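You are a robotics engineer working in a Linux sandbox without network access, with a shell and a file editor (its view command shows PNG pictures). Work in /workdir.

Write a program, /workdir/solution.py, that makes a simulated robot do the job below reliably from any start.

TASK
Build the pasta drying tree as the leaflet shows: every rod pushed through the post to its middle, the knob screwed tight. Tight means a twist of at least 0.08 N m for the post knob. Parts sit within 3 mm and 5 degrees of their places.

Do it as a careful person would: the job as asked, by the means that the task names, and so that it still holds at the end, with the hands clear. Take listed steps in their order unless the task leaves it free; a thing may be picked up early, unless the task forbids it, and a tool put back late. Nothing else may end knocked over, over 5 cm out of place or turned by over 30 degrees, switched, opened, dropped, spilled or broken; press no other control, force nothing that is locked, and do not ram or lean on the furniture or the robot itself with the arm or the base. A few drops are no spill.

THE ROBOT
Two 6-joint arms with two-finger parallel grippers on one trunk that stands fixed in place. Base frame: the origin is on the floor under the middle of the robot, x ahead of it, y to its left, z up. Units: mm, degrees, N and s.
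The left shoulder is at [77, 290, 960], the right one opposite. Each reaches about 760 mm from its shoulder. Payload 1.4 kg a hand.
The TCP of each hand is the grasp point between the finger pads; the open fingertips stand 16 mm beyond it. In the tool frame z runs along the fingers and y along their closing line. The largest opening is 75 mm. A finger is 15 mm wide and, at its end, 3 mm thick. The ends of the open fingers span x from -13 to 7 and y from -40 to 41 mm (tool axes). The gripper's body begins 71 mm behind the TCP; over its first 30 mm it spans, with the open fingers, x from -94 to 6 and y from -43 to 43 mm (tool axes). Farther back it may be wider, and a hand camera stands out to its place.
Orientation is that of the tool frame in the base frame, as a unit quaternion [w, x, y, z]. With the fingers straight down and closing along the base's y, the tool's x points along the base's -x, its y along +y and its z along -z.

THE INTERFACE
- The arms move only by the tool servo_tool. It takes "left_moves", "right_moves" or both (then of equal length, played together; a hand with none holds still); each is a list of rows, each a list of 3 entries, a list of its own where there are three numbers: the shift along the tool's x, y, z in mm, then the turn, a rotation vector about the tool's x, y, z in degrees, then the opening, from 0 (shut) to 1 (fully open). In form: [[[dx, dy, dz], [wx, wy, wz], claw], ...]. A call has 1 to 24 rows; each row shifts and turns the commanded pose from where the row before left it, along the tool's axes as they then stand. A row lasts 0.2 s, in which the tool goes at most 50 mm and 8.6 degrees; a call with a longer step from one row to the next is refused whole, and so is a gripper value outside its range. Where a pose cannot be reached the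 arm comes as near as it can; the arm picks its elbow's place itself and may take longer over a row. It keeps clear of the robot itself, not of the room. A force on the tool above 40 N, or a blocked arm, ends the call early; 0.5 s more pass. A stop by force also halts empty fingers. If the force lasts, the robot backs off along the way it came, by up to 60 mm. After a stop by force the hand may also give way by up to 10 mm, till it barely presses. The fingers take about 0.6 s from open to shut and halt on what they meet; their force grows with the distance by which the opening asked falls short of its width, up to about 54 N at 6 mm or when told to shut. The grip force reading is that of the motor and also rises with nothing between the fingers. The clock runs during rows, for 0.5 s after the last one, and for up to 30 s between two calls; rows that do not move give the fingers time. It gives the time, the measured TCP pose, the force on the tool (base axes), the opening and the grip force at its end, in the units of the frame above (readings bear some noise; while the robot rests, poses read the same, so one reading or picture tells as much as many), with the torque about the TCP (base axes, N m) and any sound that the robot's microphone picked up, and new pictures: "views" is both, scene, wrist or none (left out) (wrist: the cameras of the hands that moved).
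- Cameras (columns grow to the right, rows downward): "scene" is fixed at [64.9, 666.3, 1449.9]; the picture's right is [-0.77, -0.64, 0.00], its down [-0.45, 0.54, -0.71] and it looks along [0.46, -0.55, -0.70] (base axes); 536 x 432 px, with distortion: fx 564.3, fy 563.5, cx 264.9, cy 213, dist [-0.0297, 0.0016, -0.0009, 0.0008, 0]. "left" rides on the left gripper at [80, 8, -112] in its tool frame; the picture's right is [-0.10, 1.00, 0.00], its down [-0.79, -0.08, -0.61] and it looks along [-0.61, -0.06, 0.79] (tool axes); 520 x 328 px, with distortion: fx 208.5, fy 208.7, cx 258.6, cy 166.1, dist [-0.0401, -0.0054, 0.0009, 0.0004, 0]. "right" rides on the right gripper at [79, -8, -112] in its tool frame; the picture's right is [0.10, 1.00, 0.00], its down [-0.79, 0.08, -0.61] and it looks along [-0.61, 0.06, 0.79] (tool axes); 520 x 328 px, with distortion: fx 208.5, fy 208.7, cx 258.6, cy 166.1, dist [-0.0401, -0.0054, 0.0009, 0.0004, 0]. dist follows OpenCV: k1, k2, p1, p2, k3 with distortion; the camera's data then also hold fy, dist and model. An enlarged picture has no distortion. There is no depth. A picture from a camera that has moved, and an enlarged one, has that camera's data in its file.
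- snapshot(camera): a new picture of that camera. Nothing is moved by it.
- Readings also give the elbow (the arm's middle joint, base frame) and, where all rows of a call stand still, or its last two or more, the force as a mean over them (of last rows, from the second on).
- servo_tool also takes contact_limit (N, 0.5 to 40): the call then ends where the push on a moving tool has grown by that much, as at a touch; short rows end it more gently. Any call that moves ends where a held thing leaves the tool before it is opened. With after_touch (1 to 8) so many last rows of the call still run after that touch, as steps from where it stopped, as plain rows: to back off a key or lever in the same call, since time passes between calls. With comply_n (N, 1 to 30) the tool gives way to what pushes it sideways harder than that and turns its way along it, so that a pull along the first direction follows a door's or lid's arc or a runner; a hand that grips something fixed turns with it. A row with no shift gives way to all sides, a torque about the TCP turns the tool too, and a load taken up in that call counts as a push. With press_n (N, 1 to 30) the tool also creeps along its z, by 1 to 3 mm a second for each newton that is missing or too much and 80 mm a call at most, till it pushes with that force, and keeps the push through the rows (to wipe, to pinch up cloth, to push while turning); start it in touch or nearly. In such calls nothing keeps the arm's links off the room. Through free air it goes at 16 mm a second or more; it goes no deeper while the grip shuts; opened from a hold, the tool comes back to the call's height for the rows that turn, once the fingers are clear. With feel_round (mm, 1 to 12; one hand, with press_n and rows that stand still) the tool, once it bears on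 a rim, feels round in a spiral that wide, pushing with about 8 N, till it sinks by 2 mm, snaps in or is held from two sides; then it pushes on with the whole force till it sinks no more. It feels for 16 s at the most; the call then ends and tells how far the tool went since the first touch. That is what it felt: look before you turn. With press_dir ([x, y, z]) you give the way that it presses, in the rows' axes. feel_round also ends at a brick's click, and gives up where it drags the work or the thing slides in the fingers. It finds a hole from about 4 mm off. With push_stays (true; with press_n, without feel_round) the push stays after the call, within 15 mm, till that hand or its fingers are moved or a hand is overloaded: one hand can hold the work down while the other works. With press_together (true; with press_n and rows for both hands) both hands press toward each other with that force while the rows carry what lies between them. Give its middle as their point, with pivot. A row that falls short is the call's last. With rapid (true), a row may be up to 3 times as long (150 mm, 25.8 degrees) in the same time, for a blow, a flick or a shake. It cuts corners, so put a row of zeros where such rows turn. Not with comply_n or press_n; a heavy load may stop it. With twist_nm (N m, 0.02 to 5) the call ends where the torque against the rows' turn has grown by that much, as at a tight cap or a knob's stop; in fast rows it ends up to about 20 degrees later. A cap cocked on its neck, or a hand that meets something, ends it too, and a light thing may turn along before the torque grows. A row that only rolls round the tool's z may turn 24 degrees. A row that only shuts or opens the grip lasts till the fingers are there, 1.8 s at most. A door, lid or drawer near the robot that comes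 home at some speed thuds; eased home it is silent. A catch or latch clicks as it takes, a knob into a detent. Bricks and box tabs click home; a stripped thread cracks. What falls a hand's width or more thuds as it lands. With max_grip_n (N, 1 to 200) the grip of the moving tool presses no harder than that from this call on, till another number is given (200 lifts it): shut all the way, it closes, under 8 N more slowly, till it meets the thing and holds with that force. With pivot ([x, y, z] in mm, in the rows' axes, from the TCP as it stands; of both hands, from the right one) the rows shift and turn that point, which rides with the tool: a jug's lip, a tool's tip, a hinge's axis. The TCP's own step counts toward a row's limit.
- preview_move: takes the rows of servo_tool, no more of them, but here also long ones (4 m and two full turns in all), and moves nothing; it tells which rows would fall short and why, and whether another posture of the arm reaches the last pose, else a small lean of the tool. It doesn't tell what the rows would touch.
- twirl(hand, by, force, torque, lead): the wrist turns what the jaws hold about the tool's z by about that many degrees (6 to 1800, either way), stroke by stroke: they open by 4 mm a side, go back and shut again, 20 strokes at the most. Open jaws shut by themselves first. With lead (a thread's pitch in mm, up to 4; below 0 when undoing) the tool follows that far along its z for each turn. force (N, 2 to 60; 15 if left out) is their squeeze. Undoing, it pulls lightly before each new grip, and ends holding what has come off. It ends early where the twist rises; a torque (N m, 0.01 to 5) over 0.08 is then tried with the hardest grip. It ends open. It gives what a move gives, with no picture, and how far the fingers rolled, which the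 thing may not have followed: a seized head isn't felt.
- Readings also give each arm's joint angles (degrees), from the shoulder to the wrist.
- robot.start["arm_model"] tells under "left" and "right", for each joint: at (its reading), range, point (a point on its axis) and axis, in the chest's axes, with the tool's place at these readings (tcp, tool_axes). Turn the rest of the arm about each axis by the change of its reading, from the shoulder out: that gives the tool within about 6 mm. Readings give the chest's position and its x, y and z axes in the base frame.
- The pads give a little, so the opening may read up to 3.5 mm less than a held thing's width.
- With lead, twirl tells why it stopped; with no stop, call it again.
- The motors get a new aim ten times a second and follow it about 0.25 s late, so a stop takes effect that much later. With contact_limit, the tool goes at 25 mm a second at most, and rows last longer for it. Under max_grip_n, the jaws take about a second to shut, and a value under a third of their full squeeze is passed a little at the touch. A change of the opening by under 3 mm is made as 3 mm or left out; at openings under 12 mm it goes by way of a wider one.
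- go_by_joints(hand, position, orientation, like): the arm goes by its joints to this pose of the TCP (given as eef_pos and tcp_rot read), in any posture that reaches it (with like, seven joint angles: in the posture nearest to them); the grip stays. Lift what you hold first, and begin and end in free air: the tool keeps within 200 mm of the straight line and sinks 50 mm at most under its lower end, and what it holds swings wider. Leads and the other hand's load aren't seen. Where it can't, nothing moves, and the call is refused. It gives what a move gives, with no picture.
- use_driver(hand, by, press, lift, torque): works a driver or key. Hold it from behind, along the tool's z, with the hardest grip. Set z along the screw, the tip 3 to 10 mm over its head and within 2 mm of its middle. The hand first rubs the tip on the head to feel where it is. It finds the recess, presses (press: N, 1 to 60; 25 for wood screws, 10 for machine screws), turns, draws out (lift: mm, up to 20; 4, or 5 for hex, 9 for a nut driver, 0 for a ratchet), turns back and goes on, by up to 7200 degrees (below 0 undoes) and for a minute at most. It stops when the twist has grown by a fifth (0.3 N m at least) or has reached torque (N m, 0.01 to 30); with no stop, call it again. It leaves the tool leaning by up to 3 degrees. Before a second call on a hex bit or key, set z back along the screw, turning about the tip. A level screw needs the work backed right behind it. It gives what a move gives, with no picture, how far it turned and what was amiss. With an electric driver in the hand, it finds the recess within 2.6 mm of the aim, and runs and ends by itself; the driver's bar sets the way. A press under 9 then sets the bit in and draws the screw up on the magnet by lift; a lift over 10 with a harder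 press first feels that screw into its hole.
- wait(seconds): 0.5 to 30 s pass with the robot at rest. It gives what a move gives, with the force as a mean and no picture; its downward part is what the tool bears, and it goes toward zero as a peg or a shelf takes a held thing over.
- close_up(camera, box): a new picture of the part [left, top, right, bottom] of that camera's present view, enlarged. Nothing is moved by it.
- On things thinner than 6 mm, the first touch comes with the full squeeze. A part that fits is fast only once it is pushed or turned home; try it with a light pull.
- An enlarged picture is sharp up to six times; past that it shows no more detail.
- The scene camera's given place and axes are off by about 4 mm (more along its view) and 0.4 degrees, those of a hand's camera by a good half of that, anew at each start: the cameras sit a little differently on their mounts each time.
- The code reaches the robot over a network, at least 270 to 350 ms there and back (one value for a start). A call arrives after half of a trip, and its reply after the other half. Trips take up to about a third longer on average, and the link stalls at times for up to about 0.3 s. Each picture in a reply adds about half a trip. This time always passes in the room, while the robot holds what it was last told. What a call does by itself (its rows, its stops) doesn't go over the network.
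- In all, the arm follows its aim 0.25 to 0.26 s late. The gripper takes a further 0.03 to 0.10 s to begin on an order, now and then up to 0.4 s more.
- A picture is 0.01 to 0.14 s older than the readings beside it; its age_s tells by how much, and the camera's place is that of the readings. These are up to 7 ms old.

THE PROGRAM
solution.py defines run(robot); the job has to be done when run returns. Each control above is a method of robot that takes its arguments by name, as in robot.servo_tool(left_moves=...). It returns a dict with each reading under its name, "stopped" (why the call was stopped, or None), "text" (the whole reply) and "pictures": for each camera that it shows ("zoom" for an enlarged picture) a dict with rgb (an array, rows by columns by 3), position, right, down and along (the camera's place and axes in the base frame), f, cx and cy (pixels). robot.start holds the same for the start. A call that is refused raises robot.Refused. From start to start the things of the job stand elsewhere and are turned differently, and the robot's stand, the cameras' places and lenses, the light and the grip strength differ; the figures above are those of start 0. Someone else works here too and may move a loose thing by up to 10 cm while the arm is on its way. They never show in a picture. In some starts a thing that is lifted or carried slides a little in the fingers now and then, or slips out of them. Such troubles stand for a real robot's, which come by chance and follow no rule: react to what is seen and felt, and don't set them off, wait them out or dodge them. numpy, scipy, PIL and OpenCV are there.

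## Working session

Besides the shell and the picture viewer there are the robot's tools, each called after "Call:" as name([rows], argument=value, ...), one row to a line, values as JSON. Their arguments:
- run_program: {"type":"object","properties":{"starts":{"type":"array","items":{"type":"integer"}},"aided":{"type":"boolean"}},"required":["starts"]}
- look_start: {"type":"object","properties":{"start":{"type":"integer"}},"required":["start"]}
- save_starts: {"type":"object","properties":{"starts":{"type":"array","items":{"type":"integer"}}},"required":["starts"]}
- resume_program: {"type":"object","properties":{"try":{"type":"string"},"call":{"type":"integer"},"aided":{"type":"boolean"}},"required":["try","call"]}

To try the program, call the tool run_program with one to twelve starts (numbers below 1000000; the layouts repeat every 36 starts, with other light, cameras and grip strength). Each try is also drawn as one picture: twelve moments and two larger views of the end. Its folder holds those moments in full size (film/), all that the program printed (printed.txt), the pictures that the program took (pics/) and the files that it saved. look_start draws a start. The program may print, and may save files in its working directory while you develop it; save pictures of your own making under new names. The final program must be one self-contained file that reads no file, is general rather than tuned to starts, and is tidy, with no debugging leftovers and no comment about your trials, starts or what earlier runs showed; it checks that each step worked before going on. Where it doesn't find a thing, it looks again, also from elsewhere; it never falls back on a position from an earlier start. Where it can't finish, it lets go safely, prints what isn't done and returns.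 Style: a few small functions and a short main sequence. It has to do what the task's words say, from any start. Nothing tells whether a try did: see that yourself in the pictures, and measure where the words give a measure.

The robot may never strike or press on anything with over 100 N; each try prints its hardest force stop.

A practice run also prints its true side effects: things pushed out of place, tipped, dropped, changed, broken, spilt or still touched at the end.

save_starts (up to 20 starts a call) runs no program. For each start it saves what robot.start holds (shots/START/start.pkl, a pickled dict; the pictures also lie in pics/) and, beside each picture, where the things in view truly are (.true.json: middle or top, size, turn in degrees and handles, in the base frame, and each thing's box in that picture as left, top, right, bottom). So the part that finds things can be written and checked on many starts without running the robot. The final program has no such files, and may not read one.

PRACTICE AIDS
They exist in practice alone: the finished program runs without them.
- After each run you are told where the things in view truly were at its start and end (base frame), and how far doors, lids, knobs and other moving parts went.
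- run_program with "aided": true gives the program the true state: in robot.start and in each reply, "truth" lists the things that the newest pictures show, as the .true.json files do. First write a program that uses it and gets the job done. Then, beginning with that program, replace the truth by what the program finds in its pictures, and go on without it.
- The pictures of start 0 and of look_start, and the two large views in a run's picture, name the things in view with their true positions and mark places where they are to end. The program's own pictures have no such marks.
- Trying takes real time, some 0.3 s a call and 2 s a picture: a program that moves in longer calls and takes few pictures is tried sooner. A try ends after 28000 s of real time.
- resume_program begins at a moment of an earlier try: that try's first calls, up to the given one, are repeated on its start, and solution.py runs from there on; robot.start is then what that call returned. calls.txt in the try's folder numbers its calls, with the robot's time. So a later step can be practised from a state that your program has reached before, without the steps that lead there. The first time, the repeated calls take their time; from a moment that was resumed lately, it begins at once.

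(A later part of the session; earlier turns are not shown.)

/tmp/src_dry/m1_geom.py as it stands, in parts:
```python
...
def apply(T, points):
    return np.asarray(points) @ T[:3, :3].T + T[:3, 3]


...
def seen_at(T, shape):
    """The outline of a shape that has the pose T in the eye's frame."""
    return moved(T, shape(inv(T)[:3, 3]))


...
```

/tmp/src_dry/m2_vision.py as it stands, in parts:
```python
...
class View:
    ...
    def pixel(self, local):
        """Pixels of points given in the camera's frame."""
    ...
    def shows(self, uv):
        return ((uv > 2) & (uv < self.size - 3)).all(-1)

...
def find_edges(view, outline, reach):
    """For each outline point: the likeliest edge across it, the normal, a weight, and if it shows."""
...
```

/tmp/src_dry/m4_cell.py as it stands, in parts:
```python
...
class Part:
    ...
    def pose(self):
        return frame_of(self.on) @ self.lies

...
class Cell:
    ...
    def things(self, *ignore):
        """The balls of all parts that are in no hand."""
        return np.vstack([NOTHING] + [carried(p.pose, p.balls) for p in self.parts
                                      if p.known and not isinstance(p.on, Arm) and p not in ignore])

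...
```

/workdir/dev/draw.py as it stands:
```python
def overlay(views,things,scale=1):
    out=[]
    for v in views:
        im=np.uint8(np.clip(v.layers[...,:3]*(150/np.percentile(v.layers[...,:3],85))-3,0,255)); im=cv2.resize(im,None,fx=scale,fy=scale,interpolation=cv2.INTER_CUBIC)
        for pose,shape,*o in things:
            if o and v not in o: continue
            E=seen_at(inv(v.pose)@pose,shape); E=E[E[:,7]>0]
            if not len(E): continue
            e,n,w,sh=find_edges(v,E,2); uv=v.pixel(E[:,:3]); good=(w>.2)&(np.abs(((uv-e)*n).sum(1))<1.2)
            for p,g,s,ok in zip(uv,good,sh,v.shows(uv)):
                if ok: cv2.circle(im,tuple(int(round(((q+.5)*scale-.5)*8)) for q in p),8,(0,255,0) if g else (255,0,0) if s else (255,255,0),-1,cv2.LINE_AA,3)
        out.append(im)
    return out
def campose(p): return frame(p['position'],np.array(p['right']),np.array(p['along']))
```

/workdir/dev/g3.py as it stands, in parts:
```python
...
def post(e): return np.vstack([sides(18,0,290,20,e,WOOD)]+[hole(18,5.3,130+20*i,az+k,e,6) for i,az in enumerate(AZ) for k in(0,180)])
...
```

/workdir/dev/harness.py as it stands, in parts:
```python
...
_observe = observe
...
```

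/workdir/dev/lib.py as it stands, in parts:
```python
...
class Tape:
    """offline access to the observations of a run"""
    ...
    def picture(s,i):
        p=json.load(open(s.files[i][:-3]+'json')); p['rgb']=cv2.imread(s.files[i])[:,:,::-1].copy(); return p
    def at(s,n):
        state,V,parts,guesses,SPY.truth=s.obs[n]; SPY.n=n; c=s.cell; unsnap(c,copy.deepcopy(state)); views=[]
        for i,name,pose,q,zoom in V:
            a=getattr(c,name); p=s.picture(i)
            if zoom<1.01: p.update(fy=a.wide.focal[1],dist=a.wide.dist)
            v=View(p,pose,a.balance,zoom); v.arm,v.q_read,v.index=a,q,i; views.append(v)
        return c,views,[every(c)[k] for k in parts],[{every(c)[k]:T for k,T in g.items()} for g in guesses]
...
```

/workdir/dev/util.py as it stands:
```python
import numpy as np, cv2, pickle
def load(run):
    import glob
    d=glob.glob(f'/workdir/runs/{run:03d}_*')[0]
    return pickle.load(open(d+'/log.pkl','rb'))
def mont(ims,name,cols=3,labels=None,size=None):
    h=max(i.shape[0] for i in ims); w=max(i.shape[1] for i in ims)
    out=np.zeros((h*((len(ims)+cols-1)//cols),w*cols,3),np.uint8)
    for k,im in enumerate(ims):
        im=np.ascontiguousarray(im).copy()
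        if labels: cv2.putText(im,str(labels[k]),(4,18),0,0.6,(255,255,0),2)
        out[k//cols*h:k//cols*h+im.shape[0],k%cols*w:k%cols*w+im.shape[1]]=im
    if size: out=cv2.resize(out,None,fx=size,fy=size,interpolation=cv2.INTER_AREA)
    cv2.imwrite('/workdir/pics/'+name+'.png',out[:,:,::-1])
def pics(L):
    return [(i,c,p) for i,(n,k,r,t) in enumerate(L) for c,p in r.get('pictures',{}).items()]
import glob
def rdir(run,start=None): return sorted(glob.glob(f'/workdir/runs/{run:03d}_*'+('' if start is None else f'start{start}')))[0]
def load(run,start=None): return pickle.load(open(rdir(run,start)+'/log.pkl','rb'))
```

Call:
run_program(starts=[0,3,7,15,16,19], aided=true)

```text
start 0: the program ran to its end; ended at 2192 s after 1184 calls; force stops 0; side effects: none; picture: runs/034_start0/film.png
truly, at the start (base frame, mm): lower foot middle [411.0, 28.0, 764.0], turned 4.0 degrees; cross foot middle [450.0, 241.0, 764.0], turned 10.0 degrees; drilled post middle [622.0, 46.0, 774.0], turned -138.0 degrees; drying rod middle [488.0, 398.0, 765.0], turned -1.0 degrees; drying rod middle [487.0, 358.0, 765.0], turned -1.0 degrees; drying rod middle [487.0, 318.0, 765.0], turned -1.0 degrees; drying rod middle [482.0, -152.0, 765.0], turned -1.0 degrees; drying rod middle [481.0, -192.0, 765.0], turned -1.0 degrees; drying rod middle [481.0, -232.0, 765.0], turned -1.0 degrees; drying rod middle [480.0, -272.0, 765.0], turned -1.0 degrees; drying rod middle [480.0, -312.0, 765.0], turned -1.0 degrees; post knob middle [397.0, -80.0, 771.0], turned 164.0 degrees; dowel board middle [484.0, 43.0, 757.0], turned -91.0 degrees
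truly, at the end (base frame, mm): lower foot middle [409.0, 13.0, 764.0], turned -21.0 degrees; cross foot middle [409.0, 13.0, 764.0], turned -111.0 degrees; drilled post middle [409.0, 13.0, 916.0], turned -22.0 degrees; drying rod middle [408.0, 12.0, 1025.0], turned 45.0 degrees; drying rod middle [411.0, 13.0, 985.0], turned 0.0 degrees; drying rod middle [409.0, 13.0, 925.0], turned -112.0 degrees; drying rod middle [410.0, 12.0, 905.0], turned -23.0 degrees; drying rod middle [408.0, 12.0, 945.0], turned 22.0 degrees; drying rod middle [408.0, 15.0, 965.0], turned -68.0 degrees; drying rod middle [409.0, 15.0, 1005.0], turned -89.0 degrees; drying rod middle [409.0, 13.0, 1045.0], turned -45.0 degrees; post knob middle [409.0, 13.0, 1089.0], turned -139.0 degrees; dowel board middle [484.0, 43.0, 757.0], turned -91.0 degrees
the rod missed its hole
the post is not where it was
the pair of feet was not found
the post is not where it was
the pair of feet was not found
the post is not where it was
the pair of feet was not found
the post is not where it was
the pair of feet was not found
FAILED screw the knob tight

start 3: the program ran to its end; ended at 2530 s after 1424 calls; force stops 0; side effects: none; picture: runs/034_start3/film.png
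truly, at the start (base frame, mm): lower foot middle [467.0, 57.0, 764.0], turned 47.0 degrees; cross foot middle [491.0, 278.0, 764.0], turned 0.0 degrees; drilled post middle [659.0, 78.0, 774.0], turned -137.0 degrees; drying rod middle [522.0, 428.0, 765.0], turned 0.0 degrees; drying rod middle [522.0, 388.0, 765.0], turned 0.0 degrees; drying rod middle [521.0, 348.0, 765.0], turned 0.0 degrees; drying rod middle [521.0, -122.0, 765.0], turned 0.0 degrees; drying rod middle [521.0, -162.0, 765.0], turned 0.0 degrees; drying rod middle [521.0, -202.0, 765.0], turned 0.0 degrees; drying rod middle [521.0, -242.0, 765.0], turned 0.0 degrees; drying rod middle [520.0, -282.0, 765.0], turned 0.0 degrees; post knob middle [550.0, -81.0, 771.0], turned 53.0 degrees; dowel board middle [521.0, 73.0, 757.0], turned -90.0 degrees
truly, at the end (base frame, mm): lower foot middle [377.0, 119.0, 764.0], turned -116.0 degrees; cross foot middle [377.0, 119.0, 764.0], turned -25.0 degrees; drilled post middle [377.0, 119.0, 916.0], turned -117.0 degrees; drying rod middle [381.0, 118.0, 1005.0], turned -4.0 degrees; drying rod middle [376.0, 119.0, 965.0], turned -161.0 degrees; drying rod middle [377.0, 118.0, 925.0], turned -28.0 degrees; drying rod middle [377.0, 119.0, 905.0], turned -116.0 degrees; drying rod middle [377.0, 119.0, 945.0], turned -73.0 degrees; drying rod middle [381.0, 171.0, 985.0], turned -94.0 degrees; drying rod middle [378.0, 117.0, 1025.0], turned -50.0 degrees; drying rod middle [338.0, 84.0, 1044.0], turned -138.0 degrees; post knob middle [377.0, 119.0, 1085.0], turned -28.0 degrees; dowel board middle [521.0, 73.0, 757.0], turned -90.0 degrees
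the post is not where it was
the pair of feet was not found
the rod is not where it was
the right arm was stopped: stopped in row 12 (right hand): the held thing left the tool; the commanded pose is now the measured one
the right arm was stopped: stopped in row 8 (right hand): the held thing left the tool; the commanded pose is now the measured one
the post is not where it was
out of the right arm's reach
the knob missed the stud
the knob cannot be lined up
out of the right arm's reach

start 7: the program ran to its end; ended at 1116 s after 629 calls; force stops 0; side effects: none; picture: runs/034_start7/film.png
truly, at the start (base frame, mm): lower foot middle [343.0, -114.0, 764.0], turned -90.0 degrees; cross foot middle [343.0, 91.0, 764.0], turned 0.0 degrees; drilled post middle [511.0, -109.0, 774.0], turned -137.0 degrees; drying rod middle [374.0, 241.0, 765.0], turned 0.0 degrees; drying rod middle [374.0, 201.0, 765.0], turned 0.0 degrees; drying rod middle [374.0, 161.0, 765.0], turned 0.0 degrees; drying rod middle [372.0, -309.0, 765.0], turned 0.0 degrees; drying rod middle [372.0, -349.0, 765.0], turned 0.0 degrees; drying rod middle [372.0, -389.0, 765.0], turned 0.0 degrees; drying rod middle [372.0, -429.0, 765.0], turned 0.0 degrees; drying rod middle [372.0, -469.0, 765.0], turned 0.0 degrees; post knob middle [420.0, -145.0, 771.0], turned 65.0 degrees; dowel board middle [373.0, -114.0, 757.0], turned -90.0 degrees; drying tree leaflet middle [678.0, 73.0, 873.0], turned -88.0 degrees
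truly, at the end (base frame, mm): lower foot middle [365.0, -1.0, 764.0], turned -99.0 degrees; cross foot middle [365.0, -1.0, 764.0], turned -9.0 degrees; drilled post middle [365.0, -1.0, 916.0], turned 81.0 degrees; drying rod middle [373.0, 240.0, 765.0], turned 0.0 degrees; drying rod middle [366.0, -1.0, 965.0], turned 36.0 degrees; drying rod middle [365.0, 0.0, 905.0], turned 81.0 degrees; drying rod middle [365.0, -1.0, 925.0], turned -9.0 degrees; drying rod middle [365.0, -1.0, 945.0], turned -53.0 degrees; drying rod middle [370.0, -390.0, 765.0], turned 0.0 degrees; drying rod middle [370.0, -430.0, 765.0], turned 0.0 degrees; drying rod middle [369.0, -470.0, 765.0], turned 0.0 degrees; post knob middle [226.0, -192.0, 771.0], turned 49.0 degrees; dowel board middle [371.0, -115.0, 757.0], turned -90.0 degrees; orange middle [81.0, 628.0, 832.0], turned -86.0 degrees; apple middle [148.0, 654.0, 827.0], turned -160.0 degrees; mandarin middle [139.0, 679.0, 878.0], turned 160.0 degrees
the rod is not where it was
the rod is not where it was
the rod is not where it was
the rod is not where it was
the rod is not where it was
the rod is not where it was
the rod is not where it was
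the rod is not where it was
FAILED fit rod 5

start 15: the program ran to its end; ended at 223 s after 97 calls; force stops 0; side effects: none; picture: runs/034_start15/film.png
truly, at the start (base frame, mm): lower foot middle [481.0, -51.0, 764.0], turned 113.0 degrees; cross foot middle [551.0, 428.0, 760.0], turned -179.0 degrees; drilled post middle [667.0, 22.0, 774.0], turned -136.0 degrees; drying rod middle [523.0, 369.0, 765.0], turned 1.0 degrees; drying rod middle [524.0, 329.0, 765.0], turned 1.0 degrees; drying rod middle [524.0, 289.0, 765.0], turned 1.0 degrees; drying rod middle [532.0, -181.0, 765.0], turned 1.0 degrees; drying rod middle [533.0, -221.0, 765.0], turned 1.0 degrees; drying rod middle [534.0, -261.0, 765.0], turned 1.0 degrees; drying rod middle [534.0, -301.0, 765.0], turned 1.0 degrees; drying rod middle [535.0, -341.0, 765.0], turned 1.0 degrees; post knob middle [363.0, -79.0, 771.0], turned -138.0 degrees; dowel board middle [529.0, 14.0, 757.0], turned -89.0 degrees
truly, at the end (base frame, mm): lower foot middle [460.0, -1.0, 764.0], turned 144.0 degrees; cross foot middle [551.0, 428.0, 760.0], turned -179.0 degrees; drilled post middle [667.0, 22.0, 774.0], turned -136.0 degrees; drying rod middle [523.0, 369.0, 765.0], turned 1.0 degrees; drying rod middle [524.0, 329.0, 765.0], turned 1.0 degrees; drying rod middle [524.0, 289.0, 765.0], turned 1.0 degrees; drying rod middle [532.0, -181.0, 765.0], turned 1.0 degrees; drying rod middle [533.0, -221.0, 765.0], turned 1.0 degrees; drying rod middle [534.0, -261.0, 765.0], turned 1.0 degrees; drying rod middle [534.0, -301.0, 765.0], turned 1.0 degrees; drying rod middle [535.0, -341.0, 765.0], turned 1.0 degrees; post knob middle [563.0, 178.0, 771.0], turned -15.0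 degrees
the cross foot cannot be moved
the cross foot cannot be moved
the cross foot cannot be moved
the cross foot cannot be moved
the cross foot cannot be moved
the cross foot cannot be moved
the cross foot cannot be moved
the cross foot cannot be moved
FAILED mount the cross foot

start 16: the program ran to its end; ended at 693 s after 377 calls; force stops 0; side effects: none; picture: runs/034_start16/film.png
truly, at the start (base frame, mm): lower foot middle [361.0, -51.0, 764.0], turned -95.0 degrees; cross foot middle [293.0, 124.0, 764.0], turned 1.0 degrees; drilled post middle [464.0, -73.0, 774.0], turned -136.0 degrees; drying rod middle [320.0, 274.0, 765.0], turned 1.0 degrees; drying rod middle [321.0, 234.0, 765.0], turned 1.0 degrees; drying rod middle [322.0, 194.0, 765.0], turned 1.0 degrees; drying rod middle [330.0, -276.0, 765.0], turned 1.0 degrees; drying rod middle [331.0, -316.0, 765.0], turned 1.0 degrees; drying rod middle [331.0, -356.0, 765.0], turned 1.0 degrees; drying rod middle [332.0, -396.0, 765.0], turned 1.0 degrees; drying rod middle [333.0, -436.0, 765.0], turned 1.0 degrees; post knob middle [179.0, -132.0, 771.0], turned 119.0 degrees; dowel board middle [326.0, -81.0, 757.0], turned -89.0 degrees; drying tree leaflet middle [658.0, 85.0, 873.0], turned -82.0 degrees
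truly, at the end (base frame, mm): lower foot middle [320.0, 2.0, 764.0], turned -131.0 degrees; cross foot middle [320.0, 2.0, 764.0], turned 139.0 degrees; drilled post middle [320.0, 2.0, 916.0], turned -131.0 degrees; drying rod middle [320.0, 274.0, 765.0], turned 1.0 degrees; drying rod middle [321.0, 234.0, 765.0], turned 1.0 degrees; drying rod middle [320.0, 3.0, 905.0], turned 49.0 degrees; drying rod middle [320.0, 1.0, 925.0], turned -42.0 degrees; drying rod middle [331.0, -316.0, 765.0], turned 1.0 degrees; drying rod middle [331.0, -356.0, 765.0], turned 1.0 degrees; drying rod middle [332.0, -396.0, 765.0], turned 1.0 degrees; drying rod middle [333.0, -436.0, 765.0], turned 1.0 degrees; post knob middle [179.0, -132.0, 771.0], turned 119.0 degrees; dowel board middle [327.0, -81.0, 757.0], turned -89.0 degrees
the lower foot is not where it was
the rod is not where it was
the rod is not where it was
the rod is not where it was
the rod is not where it was
the rod is not where it was
the rod is not where it was
the rod is not where it was
the rod is not where it was
FAILED fit rod 3

start 19: the program ran to its end; ended at 1699 s after 988 calls; force stops 0; side effects: none; picture: runs/034_start19/film.png
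truly, at the start (base frame, mm): lower foot middle [353.0, 13.0, 764.0], turned 114.0 degrees; cross foot middle [295.0, 174.0, 764.0], turned 1.0 degrees; drilled post middle [466.0, -23.0, 774.0], turned -136.0 degrees; drying rod middle [323.0, 325.0, 765.0], turned 1.0 degrees; drying rod middle [323.0, 285.0, 765.0], turned 1.0 degrees; drying rod middle [324.0, 245.0, 765.0], turned 1.0 degrees; drying rod middle [332.0, -225.0, 765.0], turned 1.0 degrees; drying rod middle [332.0, -265.0, 765.0], turned 1.0 degrees; drying rod middle [333.0, -305.0, 765.0], turned 1.0 degrees; drying rod middle [334.0, -345.0, 765.0], turned 1.0 degrees; drying rod middle [334.0, -385.0, 765.0], turned 1.0 degrees; post knob middle [196.0, -100.0, 771.0], turned 25.0 degrees; dowel board middle [328.0, -30.0, 757.0], turned -89.0 degrees; drying tree leaflet middle [655.0, 69.0, 873.0], turned -99.0 degrees
truly, at the end (base frame, mm): lower foot middle [313.0, -13.0, 764.0], turned 144.0 degrees; cross foot middle [313.0, -13.0, 764.0], turned 54.0 degrees; drilled post middle [313.0, -13.0, 916.0], turned -36.0 degrees; drying rod middle [312.0, -15.0, 1005.0], turned 77.0 degrees; drying rod middle [313.0, -14.0, 965.0], turned 99.0 degrees; drying rod middle [313.0, -14.0, 905.0], turned 144.0 degrees; drying rod middle [313.0, -14.0, 925.0], turned 54.0 degrees; drying rod middle [311.0, -14.0, 945.0], turned 9.0 degrees; drying rod middle [312.0, -13.0, 985.0], turned -13.0 degrees; drying rod middle [313.0, -13.0, 1025.0], turned 32.0 degrees; drying rod middle [312.0, -12.0, 1045.0], turned -57.0 degrees; post knob middle [196.0, -100.0, 771.0], turned 25.0 degrees; dowel board middle [328.0, -30.0, 757.0], turned -89.0 degrees
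the rod missed its hole
the knob is not in the hand
the knob cannot be moved
the knob cannot be moved
the knob cannot be moved
the knob cannot be moved
the knob cannot be moved
the knob cannot be moved
the knob cannot be moved
FAILED screw the knob tight
```

```bash
cd /workdir; cat /tmp/dA.txt | cut -c1-220; cat dev/lg.sh dev/see.py; grep -h "checkpoint\|TROUBLE" runs/034_start0/log.txt | cut -c1-200
```

```text
0 [484.  43.] [414.  13.  72.] 64 s -54 | knob | r29 l29 l28 l24 r32 r19 l30 r20 l30 r30 r29 l21 | 252/16 233/5 188/4 205/0 199/3 187/3 163/30 213/1 204/1 207/2 170/3 |
1 [334.  14.] [329.   0.  72.] 151 s -24 42 12 -24 78 | knob | r29 l26 l20 l29 r32 r32 l32 r17 l32 r32 r30 l22 | 304/31 221/10 178/2 205/0 189/4 191/4 130/16 191/4 204/2 194/10 172/2 |
2 [434.  11.] [400.   0. -36.] 60 s -42 -12 | knob | l29 l17 l27 r25 l28 r30 l25 r27 l30 r32 r19 l22 | 226/16 231/6 175/6 205/2 190/6 206/6 141/10 209/3 182/4 205/46 165/1 |
3 [521.  73.] [451.  43. -36.] 55 s -30 36 |  | l29 l12 l29 r30 l26 r20 l24 r27 l30 r19 r28 r14 | 242/10 237/9 150/11 225/4 180/5 207/11 175/9 244/5 182/4 203/11 206/4 |
4 [484. -18.] [414.   0.  60.] 59 s -42 | cross foot | l12 l29 l28 l23 r30 l20 l31 r20 r30 r23 r28 r19 | 243/22 221/4 175/8 205/0 216/36 194/3 206/33 182/7 204/1 207/2 228/1 |
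5 [432.  -9.] [400.   0. -36.] 63 s -42 -12 |  | l29 l17 l27 r25 l28 r30 l25 r27 l30 r32 r19 r21 | 299/8 234/6 160/6 192/10 190/6 206/6 200/7 234/0 182/4 205/46 219/2 |
6 [389.  11.] [384.   0.  84.] 64 s -30 -6 36 18 -24 72 | knob | l29 l29 l22 l27 r32 r30 l32 r15 l32 r32 r29 r22 | 227/18 233/7 199/11 190/3 199/3 207/3 189/10 209/3 182/3 203/11 217/4 |
   q [  1.3 -19.3 111.7  74.   86.7 -13.3] [ 67.7  24.8 110.6  20.9 108.8  10.4] [ 255.  296. 1015.] [254.4 -52.4 835.6] partner [341.5  36.4 819. ]
   room [6.4] [6.4] [6.4] [6.4] [6.4] [6.4]
   room [22.7] [22.7] [22.7] [22.7] [22.7] [22.7]
   q [  1.3 -19.3 111.7  74.   86.7 -13.3] [ 67.7  24.8 110.6  20.9 108.8  10.4] [ 255.  296. 1015.] [254.4 -52.4 835.6] partner [341.5  36.4 819. ]
   room [6.4] [6.4] [6.4] [6.4] [6.4] [6.4]
   room [22.7] [22.7] [22.7] [22.7] [22.7] [22.7]
7 [ 373. -114.] [368.   0.  36.] 73 s 6 -30 -6 6 48 -66 | knob cross foot | r29 r23 r25 l32 r32 l23 r32 l31 r24 r27 r26 r22 | 248/3 166/11 168/9 218/3 153/2 194/2 209/3 187/9 211/4 181/4 195/6 |
8 [486. -23.] [416.   0.  60.] 57 s -42 | knob | r29 l29 l29 l23 r30 l20 l31 r20 r30 r23 r28 r20 | 227/24 233/7 175/8 205/0 216/36 187/3 206/33 182/7 204/1 207/2 217/4 |
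9 [430. -14.] [400.   0. -36.] 53 s -42 -12 | knob | l29 l17 l27 r25 l28 r30 l25 r27 l30 r32 r19 l22 | 299/8 234/6 175/6 205/2 190/6 206/6 141/10 209/3 182/4 205/46 165/1 |
10 [372.  40.] [367.  10.  84.] 56 s -30 -6 36 24 -30 78 | knob | l26 l29 l21 l27 r32 r28 l32 r29 l32 r32 r31 l22 | 288/4 219/1 199/0 205/0 199/3 191/4 175/9 209/3 182/3 205/2 172/2 |
11 [432. -24.] [400.   0.  72.] 62 s -18 18 18 | cross foot | r29 l29 l25 l22 r26 r17 l28 r20 l31 r32 r19 r21 | 227/21 233/5 188/4 205/0 232/4 207/4 163/30 178/5 173/7 232/63 214/1 |
12 [380. -12.] [375.   0.  72.] 58 s -24 36 18 -24 72 | knob | l29 l29 l20 l16 r32 r29 l32 r15 l32 r32 r28 r22 | 262/8 219/2 281/17 205/0 199/3 207/3 189/10 191/4 182/3 203/11 206/4 |
13 [474. -13.] [404.   0. -48.] 50 s 24 | knob | l29 l18 l28 r25 l25 r23 l19 r27 l19 r19 r29 r21 | 299/8 243/7 175/6 199/7 176/0 200/14 213/0 221/6 182/1 194/10 196/4 |
14 [379.  28.] [374.   0.  84.] 52 s -36 36 24 -30 72 | knob | l29 l29 l23 l32 r32 r29 l32 r31 l32 r32 r28 l22 | 227/18 245/5 178/2 205/0 199/3 207/3 213/0 209/3 182/3 203/11 172/2 |
15 [529.  14.] [459.   0. -36.] 50 s -6 | knob | l29 l1 r32 r30 l26 r20 r28 r27 l26 l17 r22 l18 | 231/18 204/0 175/6 185/8 176/0 220/35 175/8 147/20 164/5 232/8 172/6 |
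17 [437. -53.] [400.   0. -48.] 52 s -24 -12 54 | cross foot | l29 r29 l25 r25 l25 r25 l19 r25 l30 r30 r30 r21 | 272/14 237/9 175/6 199/7 190/6 192/9 141/10 209/3 182/4 203/11 217/4 |
18 [478.   6.] [408.   0. -48.] 49 s 18 -36 -42 |  | l29 l18 l25 r25 l26 r24 r22 r27 l28 r24 l26 r21 | 299/8 247/6 191/4 187/5 180/2 282/13 167/1 234/2 170/5 251/9 169/3 |
#!/bin/bash
# lg.sh RUN START [from-call [to-call]]
f=$(ls -d /workdir/runs/$(printf %03d $1)_*start$2)/log.txt
grep -v -e 'joints allow' -e '^  ' -e '^$' -e '^<run' -e sightings $f | awk -v a=${3:-0} -v b=${4:-99999} '{n=substr($1,2)+0; if (n>=a && n<=b) print}' | sed -e 's/  */ /g' -e 's/\[ /[/g' -e 's/ \]/]/g' -e 's/-0\. /0 /g' -e 's/\. / /g' -e 's/\.\]/]/g' -e 's/-0\]/0]/g' | cut -c1-260
import sys,glob,cv2,numpy as np
sys.path.insert(0,'/workdir/dev'); from util import mont,rdir
# see.py RUN[:START] cols size pattern...
r=sys.argv[1].split(':'); d=rdir(int(r[0]),r[1] if len(r)>1 else None); F=[f for p in sys.argv[4:] for f in sorted(glob.glob(d+'/'+p))]
mont([cv2.imread(f)[:,:,::-1] for f in F],'a',int(sys.argv[2]),[f.split('/')[-1][:-4] for f in F],float(sys.argv[3])); print(len(F))
[0] === checkpoint 0 call 0 t 0.0 real 0 cpu 0
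[58] === checkpoint 1 call 58 t 120.8 real 184 cpu 45
[58] === checkpoint 2 call 58 t 120.8 real 192 cpu 51
[93] === checkpoint 3 call 93 t 216.3 real 222 cpu 53
[137] === checkpoint 4 call 137 t 285.9 real 262 cpu 56
[184] === checkpoint 5 call 184 t 367.7 real 312 cpu 60
[262] === checkpoint 6 call 262 t 492.7 real 392 cpu 70
[339] === checkpoint 7 call 339 t 623.8 real 476 cpu 82
[414] === checkpoint 8 call 414 t 749.3 real 564 cpu 92
[509] === checkpoint 9 call 509 t 916.0 real 665 cpu 103
[608] === checkpoint 10 call 608 t 1061.2 real 768 cpu 113
[694] === checkpoint 11 call 694 t 1212.3 real 867 cpu 126
[740] TROUBLE the rod missed its hole fit_rod:1764 thread_rod:1674
[841] === checkpoint 12 call 841 t 1481.8 real 1055 cpu 159
[943] === checkpoint 13 call 943 t 1649.6 real 1177 cpu 182
[995] TROUBLE the post is not where it was fit_knob:1834 tighten_knob:1823 turned:1816 see_tree:1573 observe:1995 observe:1200
[1027] TROUBLE the pair of feet was not found recover:1880 find_tree:1865 find:1094
[1047] TROUBLE the post is not where it was fit_knob:1834 tighten_knob:1823 turned:1816 see_tree:1573 observe:1995 observe:1200
[1078] TROUBLE the pair of feet was not found recover:1880 find_tree:1865 find:1094
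[1098] TROUBLE the post is not where it was fit_knob:1834 tighten_knob:1823 turned:1816 see_tree:1573 observe:1995 observe:1200
[1130] TROUBLE the pair of feet was not found recover:1880 find_tree:1865 find:1094
[1151] TROUBLE the post is not where it was fit_knob:1834 tighten_knob:1823 turned:1816 see_tree:1573 observe:1995 observe:1200
[1184] TROUBLE the pair of feet was not found recover:1880 find_tree:1865 find:1094
```

View /workdir/runs/034_start0/film.png

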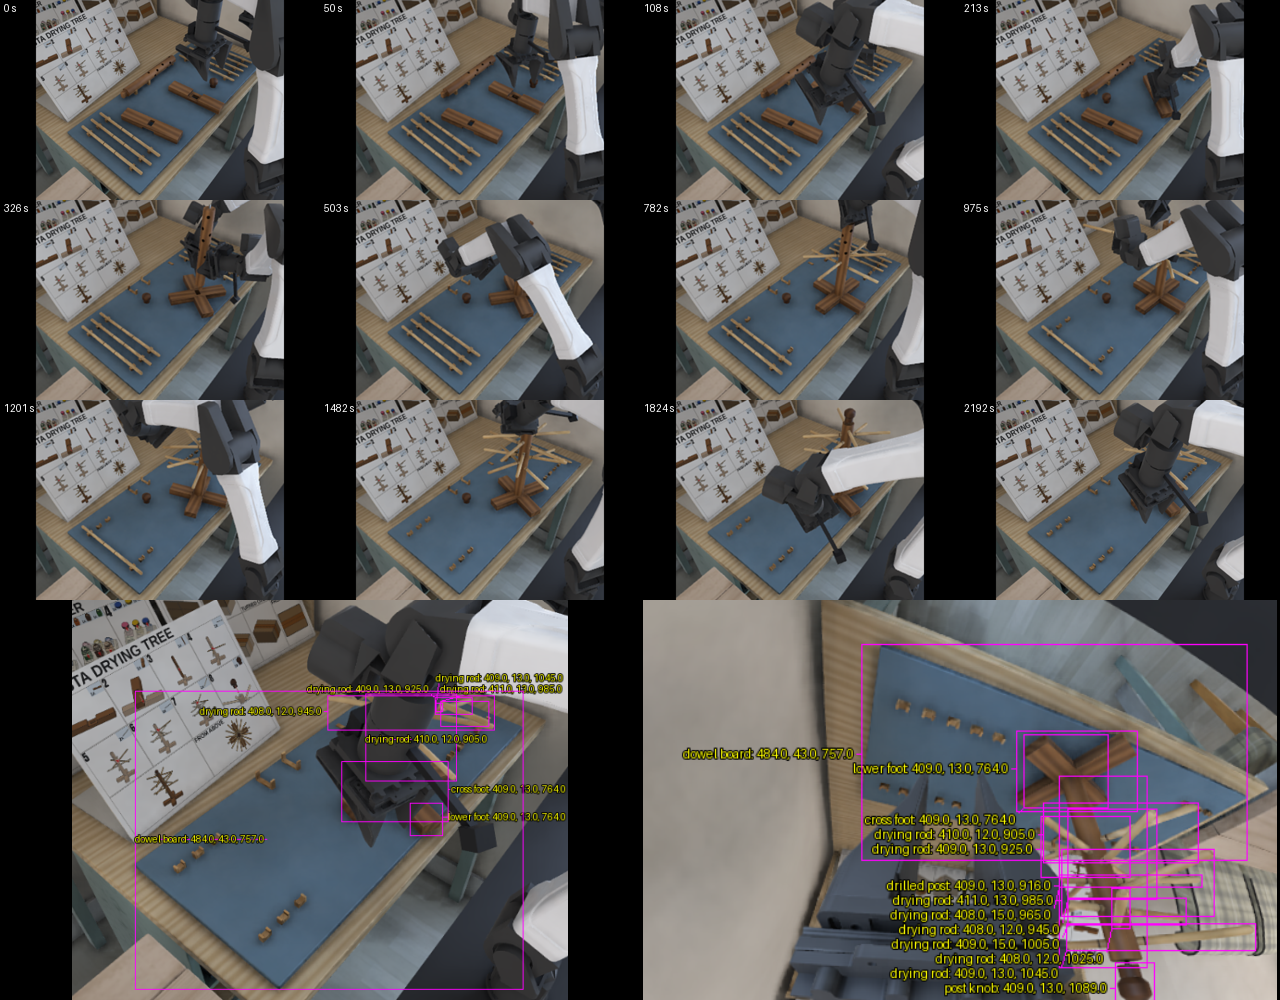

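```bash
cd /workdir; dev/lg.sh 34 0 943 1048 | grep -v "by readings\|candidates" | cut -c1-210; python3 dev/see.py 34:0 1 1 'o099*_obs.jpg'
```

```text
[943] === checkpoint 13 call 943 t 1649.6 real 1177 cpu 182
[943] === STEP 13 screw the knob tight
[943] fetch knob left 25.2 [0 0 24 0 132 0]
[949] obs left [-0.3 1 -1.7 0.1 0 -0.2] knob [0 -1.5 0 0 0 0] 58/58 [40]
[949] knob true [545 156 771] y117 t0 err [2 0 0]
[951] obs left [-0.1 0 0.1 0 0 0] knob [-1.2 1 0 0 0 0] 58/58 [40]
[951] knob true [545 156 771] y117 t0 err [1 1 0]
[954] fingers left 0 33.0
[956] obs left [0 0 0 0 0 0] knob [0 -0.1 -1.4 0.2 -0.6 -0.1] 45/49 [29]
[956] knob true [544 156 819] y117 t0 err [1 3 1]
[964] obs left [1 -1.1 -1.1 0 0.4 0] right [-1.4 0.6 1.1 0.2 0 0] post [1 -1.2 0 0.2 0 0] knob [0.7 -0.6 1.3 0.8 0.8 -0.4] 28/38 38/40 32/60 63/89 [71]
[964] post true [409 13 916] y-21 t0 err [3 1 0] | knob true [408 14 1113] y135 t4 err [5 0 0]
[964] joint [-2.8 -0.1 -16.4 -1 -1.9 0.1] [-0.7 2.1 -2]
[970] obs left [0.6 1.7 0.4 0 0 0] right [0 0 0 0 0 0] post [1.2 0.5 0 0 0 0.1] knob [-0.3 0 0.9 0.4 -0.9 -0.2] 22/38 33/36 40/64 69/84 [60]
[970] post true [409 13 916] y-21 t0 err [5 2 0] | knob true [410 13 1099] y135 t2 err [6 1 0]
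[970] joint [0.1 -0.7 -2.6 -0.7 1.2 0.2] [2.6 -3.4 2.9]
[974] obs left [-0.5 -1.3 0.3 -0.2 0 0.1] right [0 0 0 0 0 0] post [-0.5 -0.2 0 -0.1 0.3 0] knob [-0.3 0.1 1.1 -0.3 3.2 0.1] 23/34 29/30 30/51 49/63 [37, 32, 54]
[974] post true [410 13 916] y-21 t0 err [4 2 0] | knob true [410 14 1091] y135 t0 err [7 -1 0]
[974] joint [-0.5 0.4 6.2 0.4 -1.4 0.3] [2 -1.2 1.4]
[976] fingers left 54 53.8
[977] reach_top left 0 -75 13.3
[982] obs left [-0.2 1.2 0 -0.2 0.3 0.2] post [-0.1 -1.2 0 0 -0.4 0.7] rod [0 0.2 0.2 0.1 0.1 0] rod [0.1 0.3 0.6 -0.2 0.2 0] 29/45 88/100 86/103 [129]
[982] post true [409 13 916] y-21 t0 err [4 1 0] | rod true [408 12 1025] y46 t45 err [6 0 1] | rod true [409 12 1045] y-44 t45 err [5 1 1]
[987] fingers left 0 33.0
[989] fingers left 47 47.1
[991] fingers left 0 32.8
[993] fingers left 47 46.8
[995] obs left [1.2 -1.7 0.3 0.9 0.9 -1.3] post [-7.1 7.7 -0.2 0.9 0.8 -0.6] rod [0 0.2 0.3 -0.7 -0.2 0] rod [0.2 0 -1 0.1 0.5 0] knob [-0.2 -0.9 0.6 0.4 -0.2 0] 26/76 123/148 120/175 71/78 [111, 12, -16, -11, 
[995] TROUBLE the post is not where it was fit_knob:1834 tighten_knob:1823 turned:1816 see_tree:1573 observe:1995 observe:1200
[999] search fails pair of feet [414.4 68.4 767.1 -12.4 12 -61.6] 0.07
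[1011] search fails pair of feet [458.1 2.6 747.3 -21.1 -8 46.9] 0.17
[1022] search fails pair of feet [446.7 9.2 752.6 -19.4 -10.5 53.3] 0.2
[1027] search fails pair of feet [447 15.7 757.5 -0.9 -1.4 52.9] 0.22
[1027] TROUBLE the pair of feet was not found recover:1880 find_tree:1865 find:1094
[1029] reach_top left 0 -75 12.1
[1034] obs left [0.4 0.8 -0.1 -0.2 0.2 0.2] post [0.3 -0.8 0 -0.1 -0.1 -0.9] rod [0 -0.1 0.1 0.1 0.2 0] rod [0 0 -0.3 -0.1 0.2 0] 26/46 84/102 81/110 [110]
[1034] post true [409 13 916] y-22 t0 err [4 0 0] | rod true [408 12 1025] y45 t45 err [5 0 1] | rod true [409 12 1045] y-45 t45 err [5 0 1]
[1039] fingers left 0 33.3
[1041] fingers left 47 47.3
[1043] fingers left 0 33.3
[1045] fingers left 47 47.3
[1047] obs left [1.8 -1.4 -1.8 -0.6 -0.2 -0.5] post [3.5 2.2 0 -0.5 -1.2 0.7] rod [0 0.2 -0.1 -0.3 0 0] rod [0.3 0 -0.8 0.2 -0.2 0] knob [-0.2 -0.9 0.3 0.5 -0.2 0] 27/74 131/146 116/173 74/80 [112, 19, -13, -12
[1047] TROUBLE the post is not where it was fit_knob:1834 tighten_knob:1823 turned:1816 see_tree:1573 observe:1995 observe:1200
1
```

View /workdir/pics/a.png

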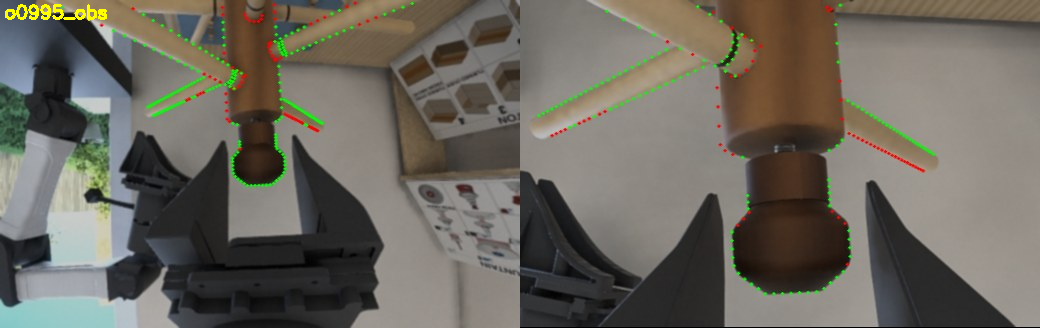

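```bash
cd /workdir; cat > /tmp/q.py <<'E'
exec(open('/workdir/dev/lib.py').read())
t=Tape(34,0); c,views,parts,g=t.at(995)
p=t.picture(views[1].index); im=p['rgb']; print(views[1].zoom, [x for x in SPY.truth if x['name'] in('drilled post','post knob')])
cv2.imwrite('/workdir/pics/a.png',cv2.resize(im[:,130:400,::-1],None,fx=3,fy=3,interpolation=cv2.INTER_CUBIC))
print(im[110,195:225].T)
print(apply(inv(c.post.pose),views[1].pose[:3,3]))
E
python3 /tmp/q.py
```

```text
2.2359712230215827 [{'name': 'drilled post', 'centre': [409.0, 13.0, 916.0], 'size': [36.0, 36.0, 324.0], 'yaw': -22.0, 'tilt': 0, 'foot_top_z': [754.0, 1078.0]}, {'name': 'post knob', 'centre': [409.0, 13.0, 1091.0], 'size': [34.0, 34.0, 38.0], 'yaw': -53.0, 'tilt': 0, 'foot_top_z': [1072.0, 1110.0]}]
[[183 184 182 181 183 186 171 156 152 145 136 131 127 126 126 124 123 122 124 124 123 125 128 131 132 133 135 137 138 142]
 [181 181 180 179 180 179 160 141 134 125 114 106 100  98  98  94  93  90  92  92  90  90  91  95  95  95  95  97 100 102]
 [176 176 174 173 174 174 154 135 125 115 102  92  84  80  79  74  72  68  68  68  66  66  66  68  68  67  66  67  68  69]]
[  72.4 -116.4  331.5]
```

View /workdir/pics/a.png

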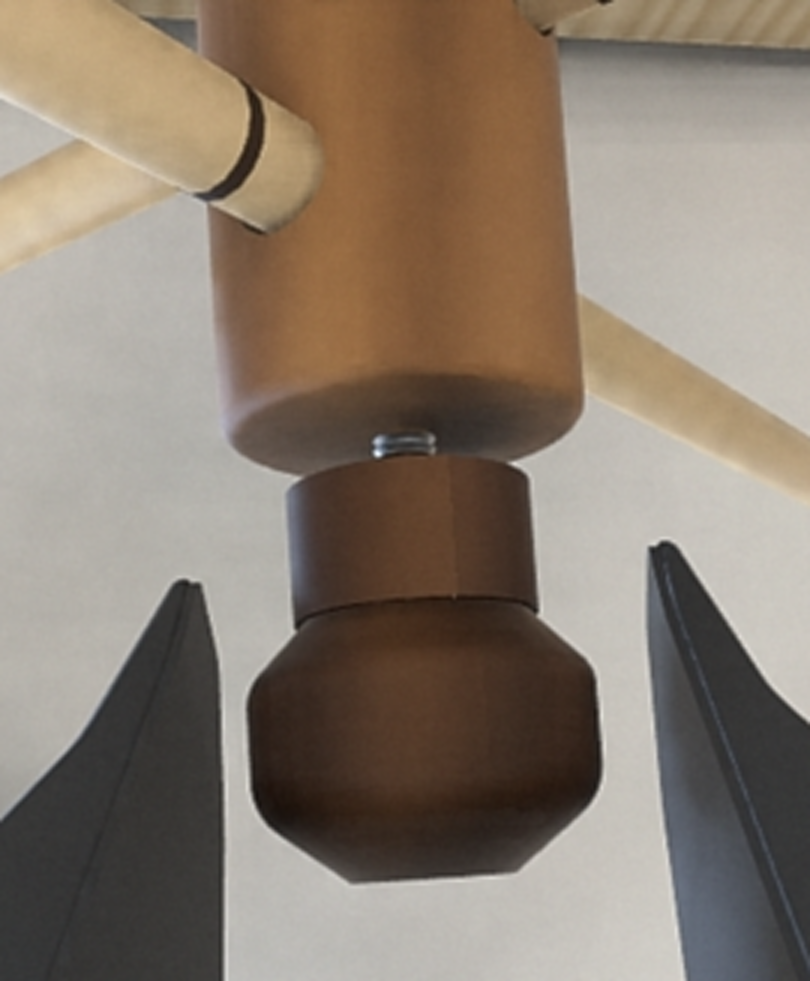

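```bash
cd /workdir; cat dev/draw.py dev/bench.py; cat > /tmp/q.py <<'E'
exec(open('/workdir/dev/lib.py').read())
def noted(views,fit,start,scores):
    for v in views:
        pose,shape=fit.things[0][:2]; o=seen_at(inv(v.pose)@pose,shape); o=o[(o[:,7]>0)&v.shows(v.pixel(o[:,:3]))]
        px=np.clip(.8*v.focal[0]/np.median(o[:,2]),2,50); e,n,w,s=find_edges(v,o,px); r=((v.pixel(o[:,:3])-e)*n).sum(1)
        for a,b,c,d,k in zip(v.pixel(o[:,:3]),r,w,s,o[:,6]): print('%d,%d k%d r%.1f w%.1f %s'%(*a,k,b,c,'' if d else 'h'),end=' | ')
        print('\n')
t=Tape(34,0); c,views,parts,g=t.at(995)
try: _observe(c,views,*parts,guesses=g)
except Trouble as e: print(e)
E
python3 /tmp/q.py
```

```text
def overlay(views,things,scale=1):
    out=[]
    for v in views:
        im=np.uint8(np.clip(v.layers[...,:3]*(150/np.percentile(v.layers[...,:3],85))-3,0,255)); im=cv2.resize(im,None,fx=scale,fy=scale,interpolation=cv2.INTER_CUBIC)
        for pose,shape,*o in things:
            if o and v not in o: continue
            E=seen_at(inv(v.pose)@pose,shape); E=E[E[:,7]>0]
            if not len(E): continue
            e,n,w,sh=find_edges(v,E,2); uv=v.pixel(E[:,:3]); good=(w>.2)&(np.abs(((uv-e)*n).sum(1))<1.2)
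            for p,g,s,ok in zip(uv,good,sh,v.shows(uv)):
                if ok: cv2.circle(im,tuple(int(round(((q+.5)*scale-.5)*8)) for q in p),8,(0,255,0) if g else (255,0,0) if s else (255,255,0),-1,cv2.LINE_AA,3)
        out.append(im)
    return out
def campose(p): return frame(p['position'],np.array(p['right']),np.array(p['along']))
# bench.py RUN:START ... : replays the observations, prints shares and errors
exec(open('/workdir/dev/lib.py').read())
import multiprocessing as mp
log=lambda *a:0
show=lambda *a,**k:0
LAST=[None]
def noted(views,fit,start,scores): LAST[0]=(fit,len(scores))
TAPES={}
def terr(part):
    T=[t for t in SPY.truth if t['name']==NAMES.get(part.name,part.name)]
    if not T: return np.full(3,np.nan)
    mid=apply(part.pose,[0,0,dict(post=140,knob=19).get(part.name,0)]); t=min(T,key=lambda t:norm(t['centre']-mid)); return mid-t['centre']
def job(a):
    global SPY
    key,n=a
    if key not in TAPES: TAPES[key]=Tape(*key); TAPES[key].spy=SPY
    t=TAPES[key]; SPY=t.spy; c,views,parts,g=t.at(n); t0=time.process_time(); ok=True
    try: _observe(c,views,*parts,guesses=g)
    except Missing: ok=False
    fit,tries=LAST[0]
    sh=[fit.support(*[k for k,p in enumerate(fit.pairs) if p[1] is q]) for q in parts]
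    rel=terr(parts[-1])-terr(parts[0]) if len(parts)>1 else terr(parts[0])
    return key,n,ok,[p.name[:4] for p in parts],sh,rel,time.process_time()-t0,tries
if __name__=='__main__':
    jobs=[]
    for s in [a for a in sys.argv[1:] if a[0]!='-']:
        r=[int(x) for x in s.split(':')]; key=tuple(r[:2]); lo,hi=(r[2:]+[0,99999][len(r)-2:])
        jobs+=[(key,x[1]) for x in records(*key) if x[0]=='observe' and lo<=x[1]<=hi]
    R=mp.Pool(os.cpu_count()).map(job,jobs,chunksize=4)
    for key,n,ok,names,sh,rel,t,tries in R:
        if '-v' in sys.argv or not ok or min(a/max(b,1) for a,b in sh)<.6: print(key,n,'' if ok else 'MISSING',names,['%d/%d'%s for s in sh],rel,tries)
    by=collections.defaultdict(list)
    for key,n,ok,names,sh,rel,t,tries in R:
        for nm,(a,b) in zip(names,sh): by[nm].append(a/max(b,1))
    print({k:np.percentile(100*np.array(v),[0,10,50]).round() for k,v in by.items()})
    E=np.array([r[5] for r in R if len(r[3])>1 and r[2]]); print('rel rms',np.sqrt(np.nanmean(E**2,0)).round(2).tolist(),'cpu %.2f'%np.mean([r[6] for r in R]),'tries %.1f'%np.mean([r[7] for r in R]),len(R))
222,7 k0 r1.3 w1.0  | 222,14 k0 r0.8 w1.0  | 223,21 k0 r-0.2 w1.0  | 223,29 k0 r-0.3 w1.0  | 223,36 k0 r-0.3 w1.0  | 223,44 k0 r0.0 w0.8  | 223,52 k0 r2.0 w1.0  | 224,60 k0 r-0.0 w0.0  | 225,92 k0 r2.0 w1.0  | 225,101 k0 r1.9 w1.0  | 225,109 k0 r2.4 w0.0  | 274,5 k0 r2.0 w1.0  | 274,12 k0 r2.1 w1.0  | 275,19 k0 r1.6 w1.0  | 275,27 k0 r1.1 w1.0  | 276,34 k0 r1.2 w1.0  | 278,65 k0 r0.2 w1.0  | 278,73 k0 r-0.0 w1.0  | 279,82 k0 r-0.2 w1.0  | 279,90 k0 r-0.3 w1.0  | 280,98 k0 r-0.7 w1.0  | 280,107 k0 r-0.6 w1.0  | 226,118 k0 r-2.0 w0.0  | 228,120 k0 r1.6 w1.0  | 231,122 k0 r0.7 w1.0  | 236,124 k0 r0.3 w1.0  | 275,121 k0 r0.2 w1.0  | 278,119 k0 r0.2 w1.0  | 280,116 k0 r0.2 w1.0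  | 244,13 k2 r1.6 w0.0  | 246,17 k2 r1.5 w0.0  | 249,20 k2 r2.6 w0.0  | 253,21 k2 r-2.3 w0.0  | 258,20 k2 r-1.9 w0.3  | 260,18 k2 r-1.8 w1.0  | 261,15 k2 r-2.5 w0.0  | 270,41 k2 r2.1 w0.0  | 268,43 k2 r2.4 w0.0  | 268,46 k2 r1.6 w0.0  | 269,51 k2 r1.6 w0.0  | 271,55 k2 r1.6 w0.0  | 274,58 k2 r1.6 w0.0  | 276,59 k2 r-2.2 w0.0  | 231,87 k2 r1.6 w0.0  | 234,87 k2 r1.5 w0.0  | 238,84 k2 r2.5 w0.0  | 240,81 k2 r2.5 w0.0  | 241,76 k2 r1.6 w0.0  | 240,72 k2 r1.6 w0.0  | 237,70 k2 r1.6 w0.0  | 

193,11 k0 r1.9 w1.0  | 196,86 k0 r-3.2 w0.0  | 196,105 k0 r-1.2 w0.0  | 197,124 k0 r-2.7 w0.0  | 315,24 k0 r-0.5 w1.0  | 316,42 k0 r-0.8 w1.0  | 317,61 k0 r-1.1 w1.0  | 318,80 k0 r-1.5 w1.0  | 320,99 k0 r-1.9 w1.0  | 321,118 k0 r-2.0 w1.0  | 198,143 k0 r-0.7 w0.0  | 203,149 k0 r-2.5 w0.0  | 211,153 k0 r1.6 w1.0  | 221,156 k0 r0.4 w1.0  | 308,149 k0 r-0.3 w1.0  | 316,145 k0 r-0.4 w1.0  | 321,139 k0 r-0.9 w1.0  | 306,6 k2 r2.5 w0.0  | 310,8 k2 r-3.4 w1.0  | 210,74 k2 r2.6 w0.0  | 217,73 k2 r3.5 w0.0  | 225,68 k2 r2.5 w0.0  | 231,59 k2 r2.7 w0.0  | 233,48 k2 r2.5 w0.0  | 230,39 k2 r2.5 w0.0  | 223,34 k2 r2.5 w0.0  | 

the post is not where it was
```

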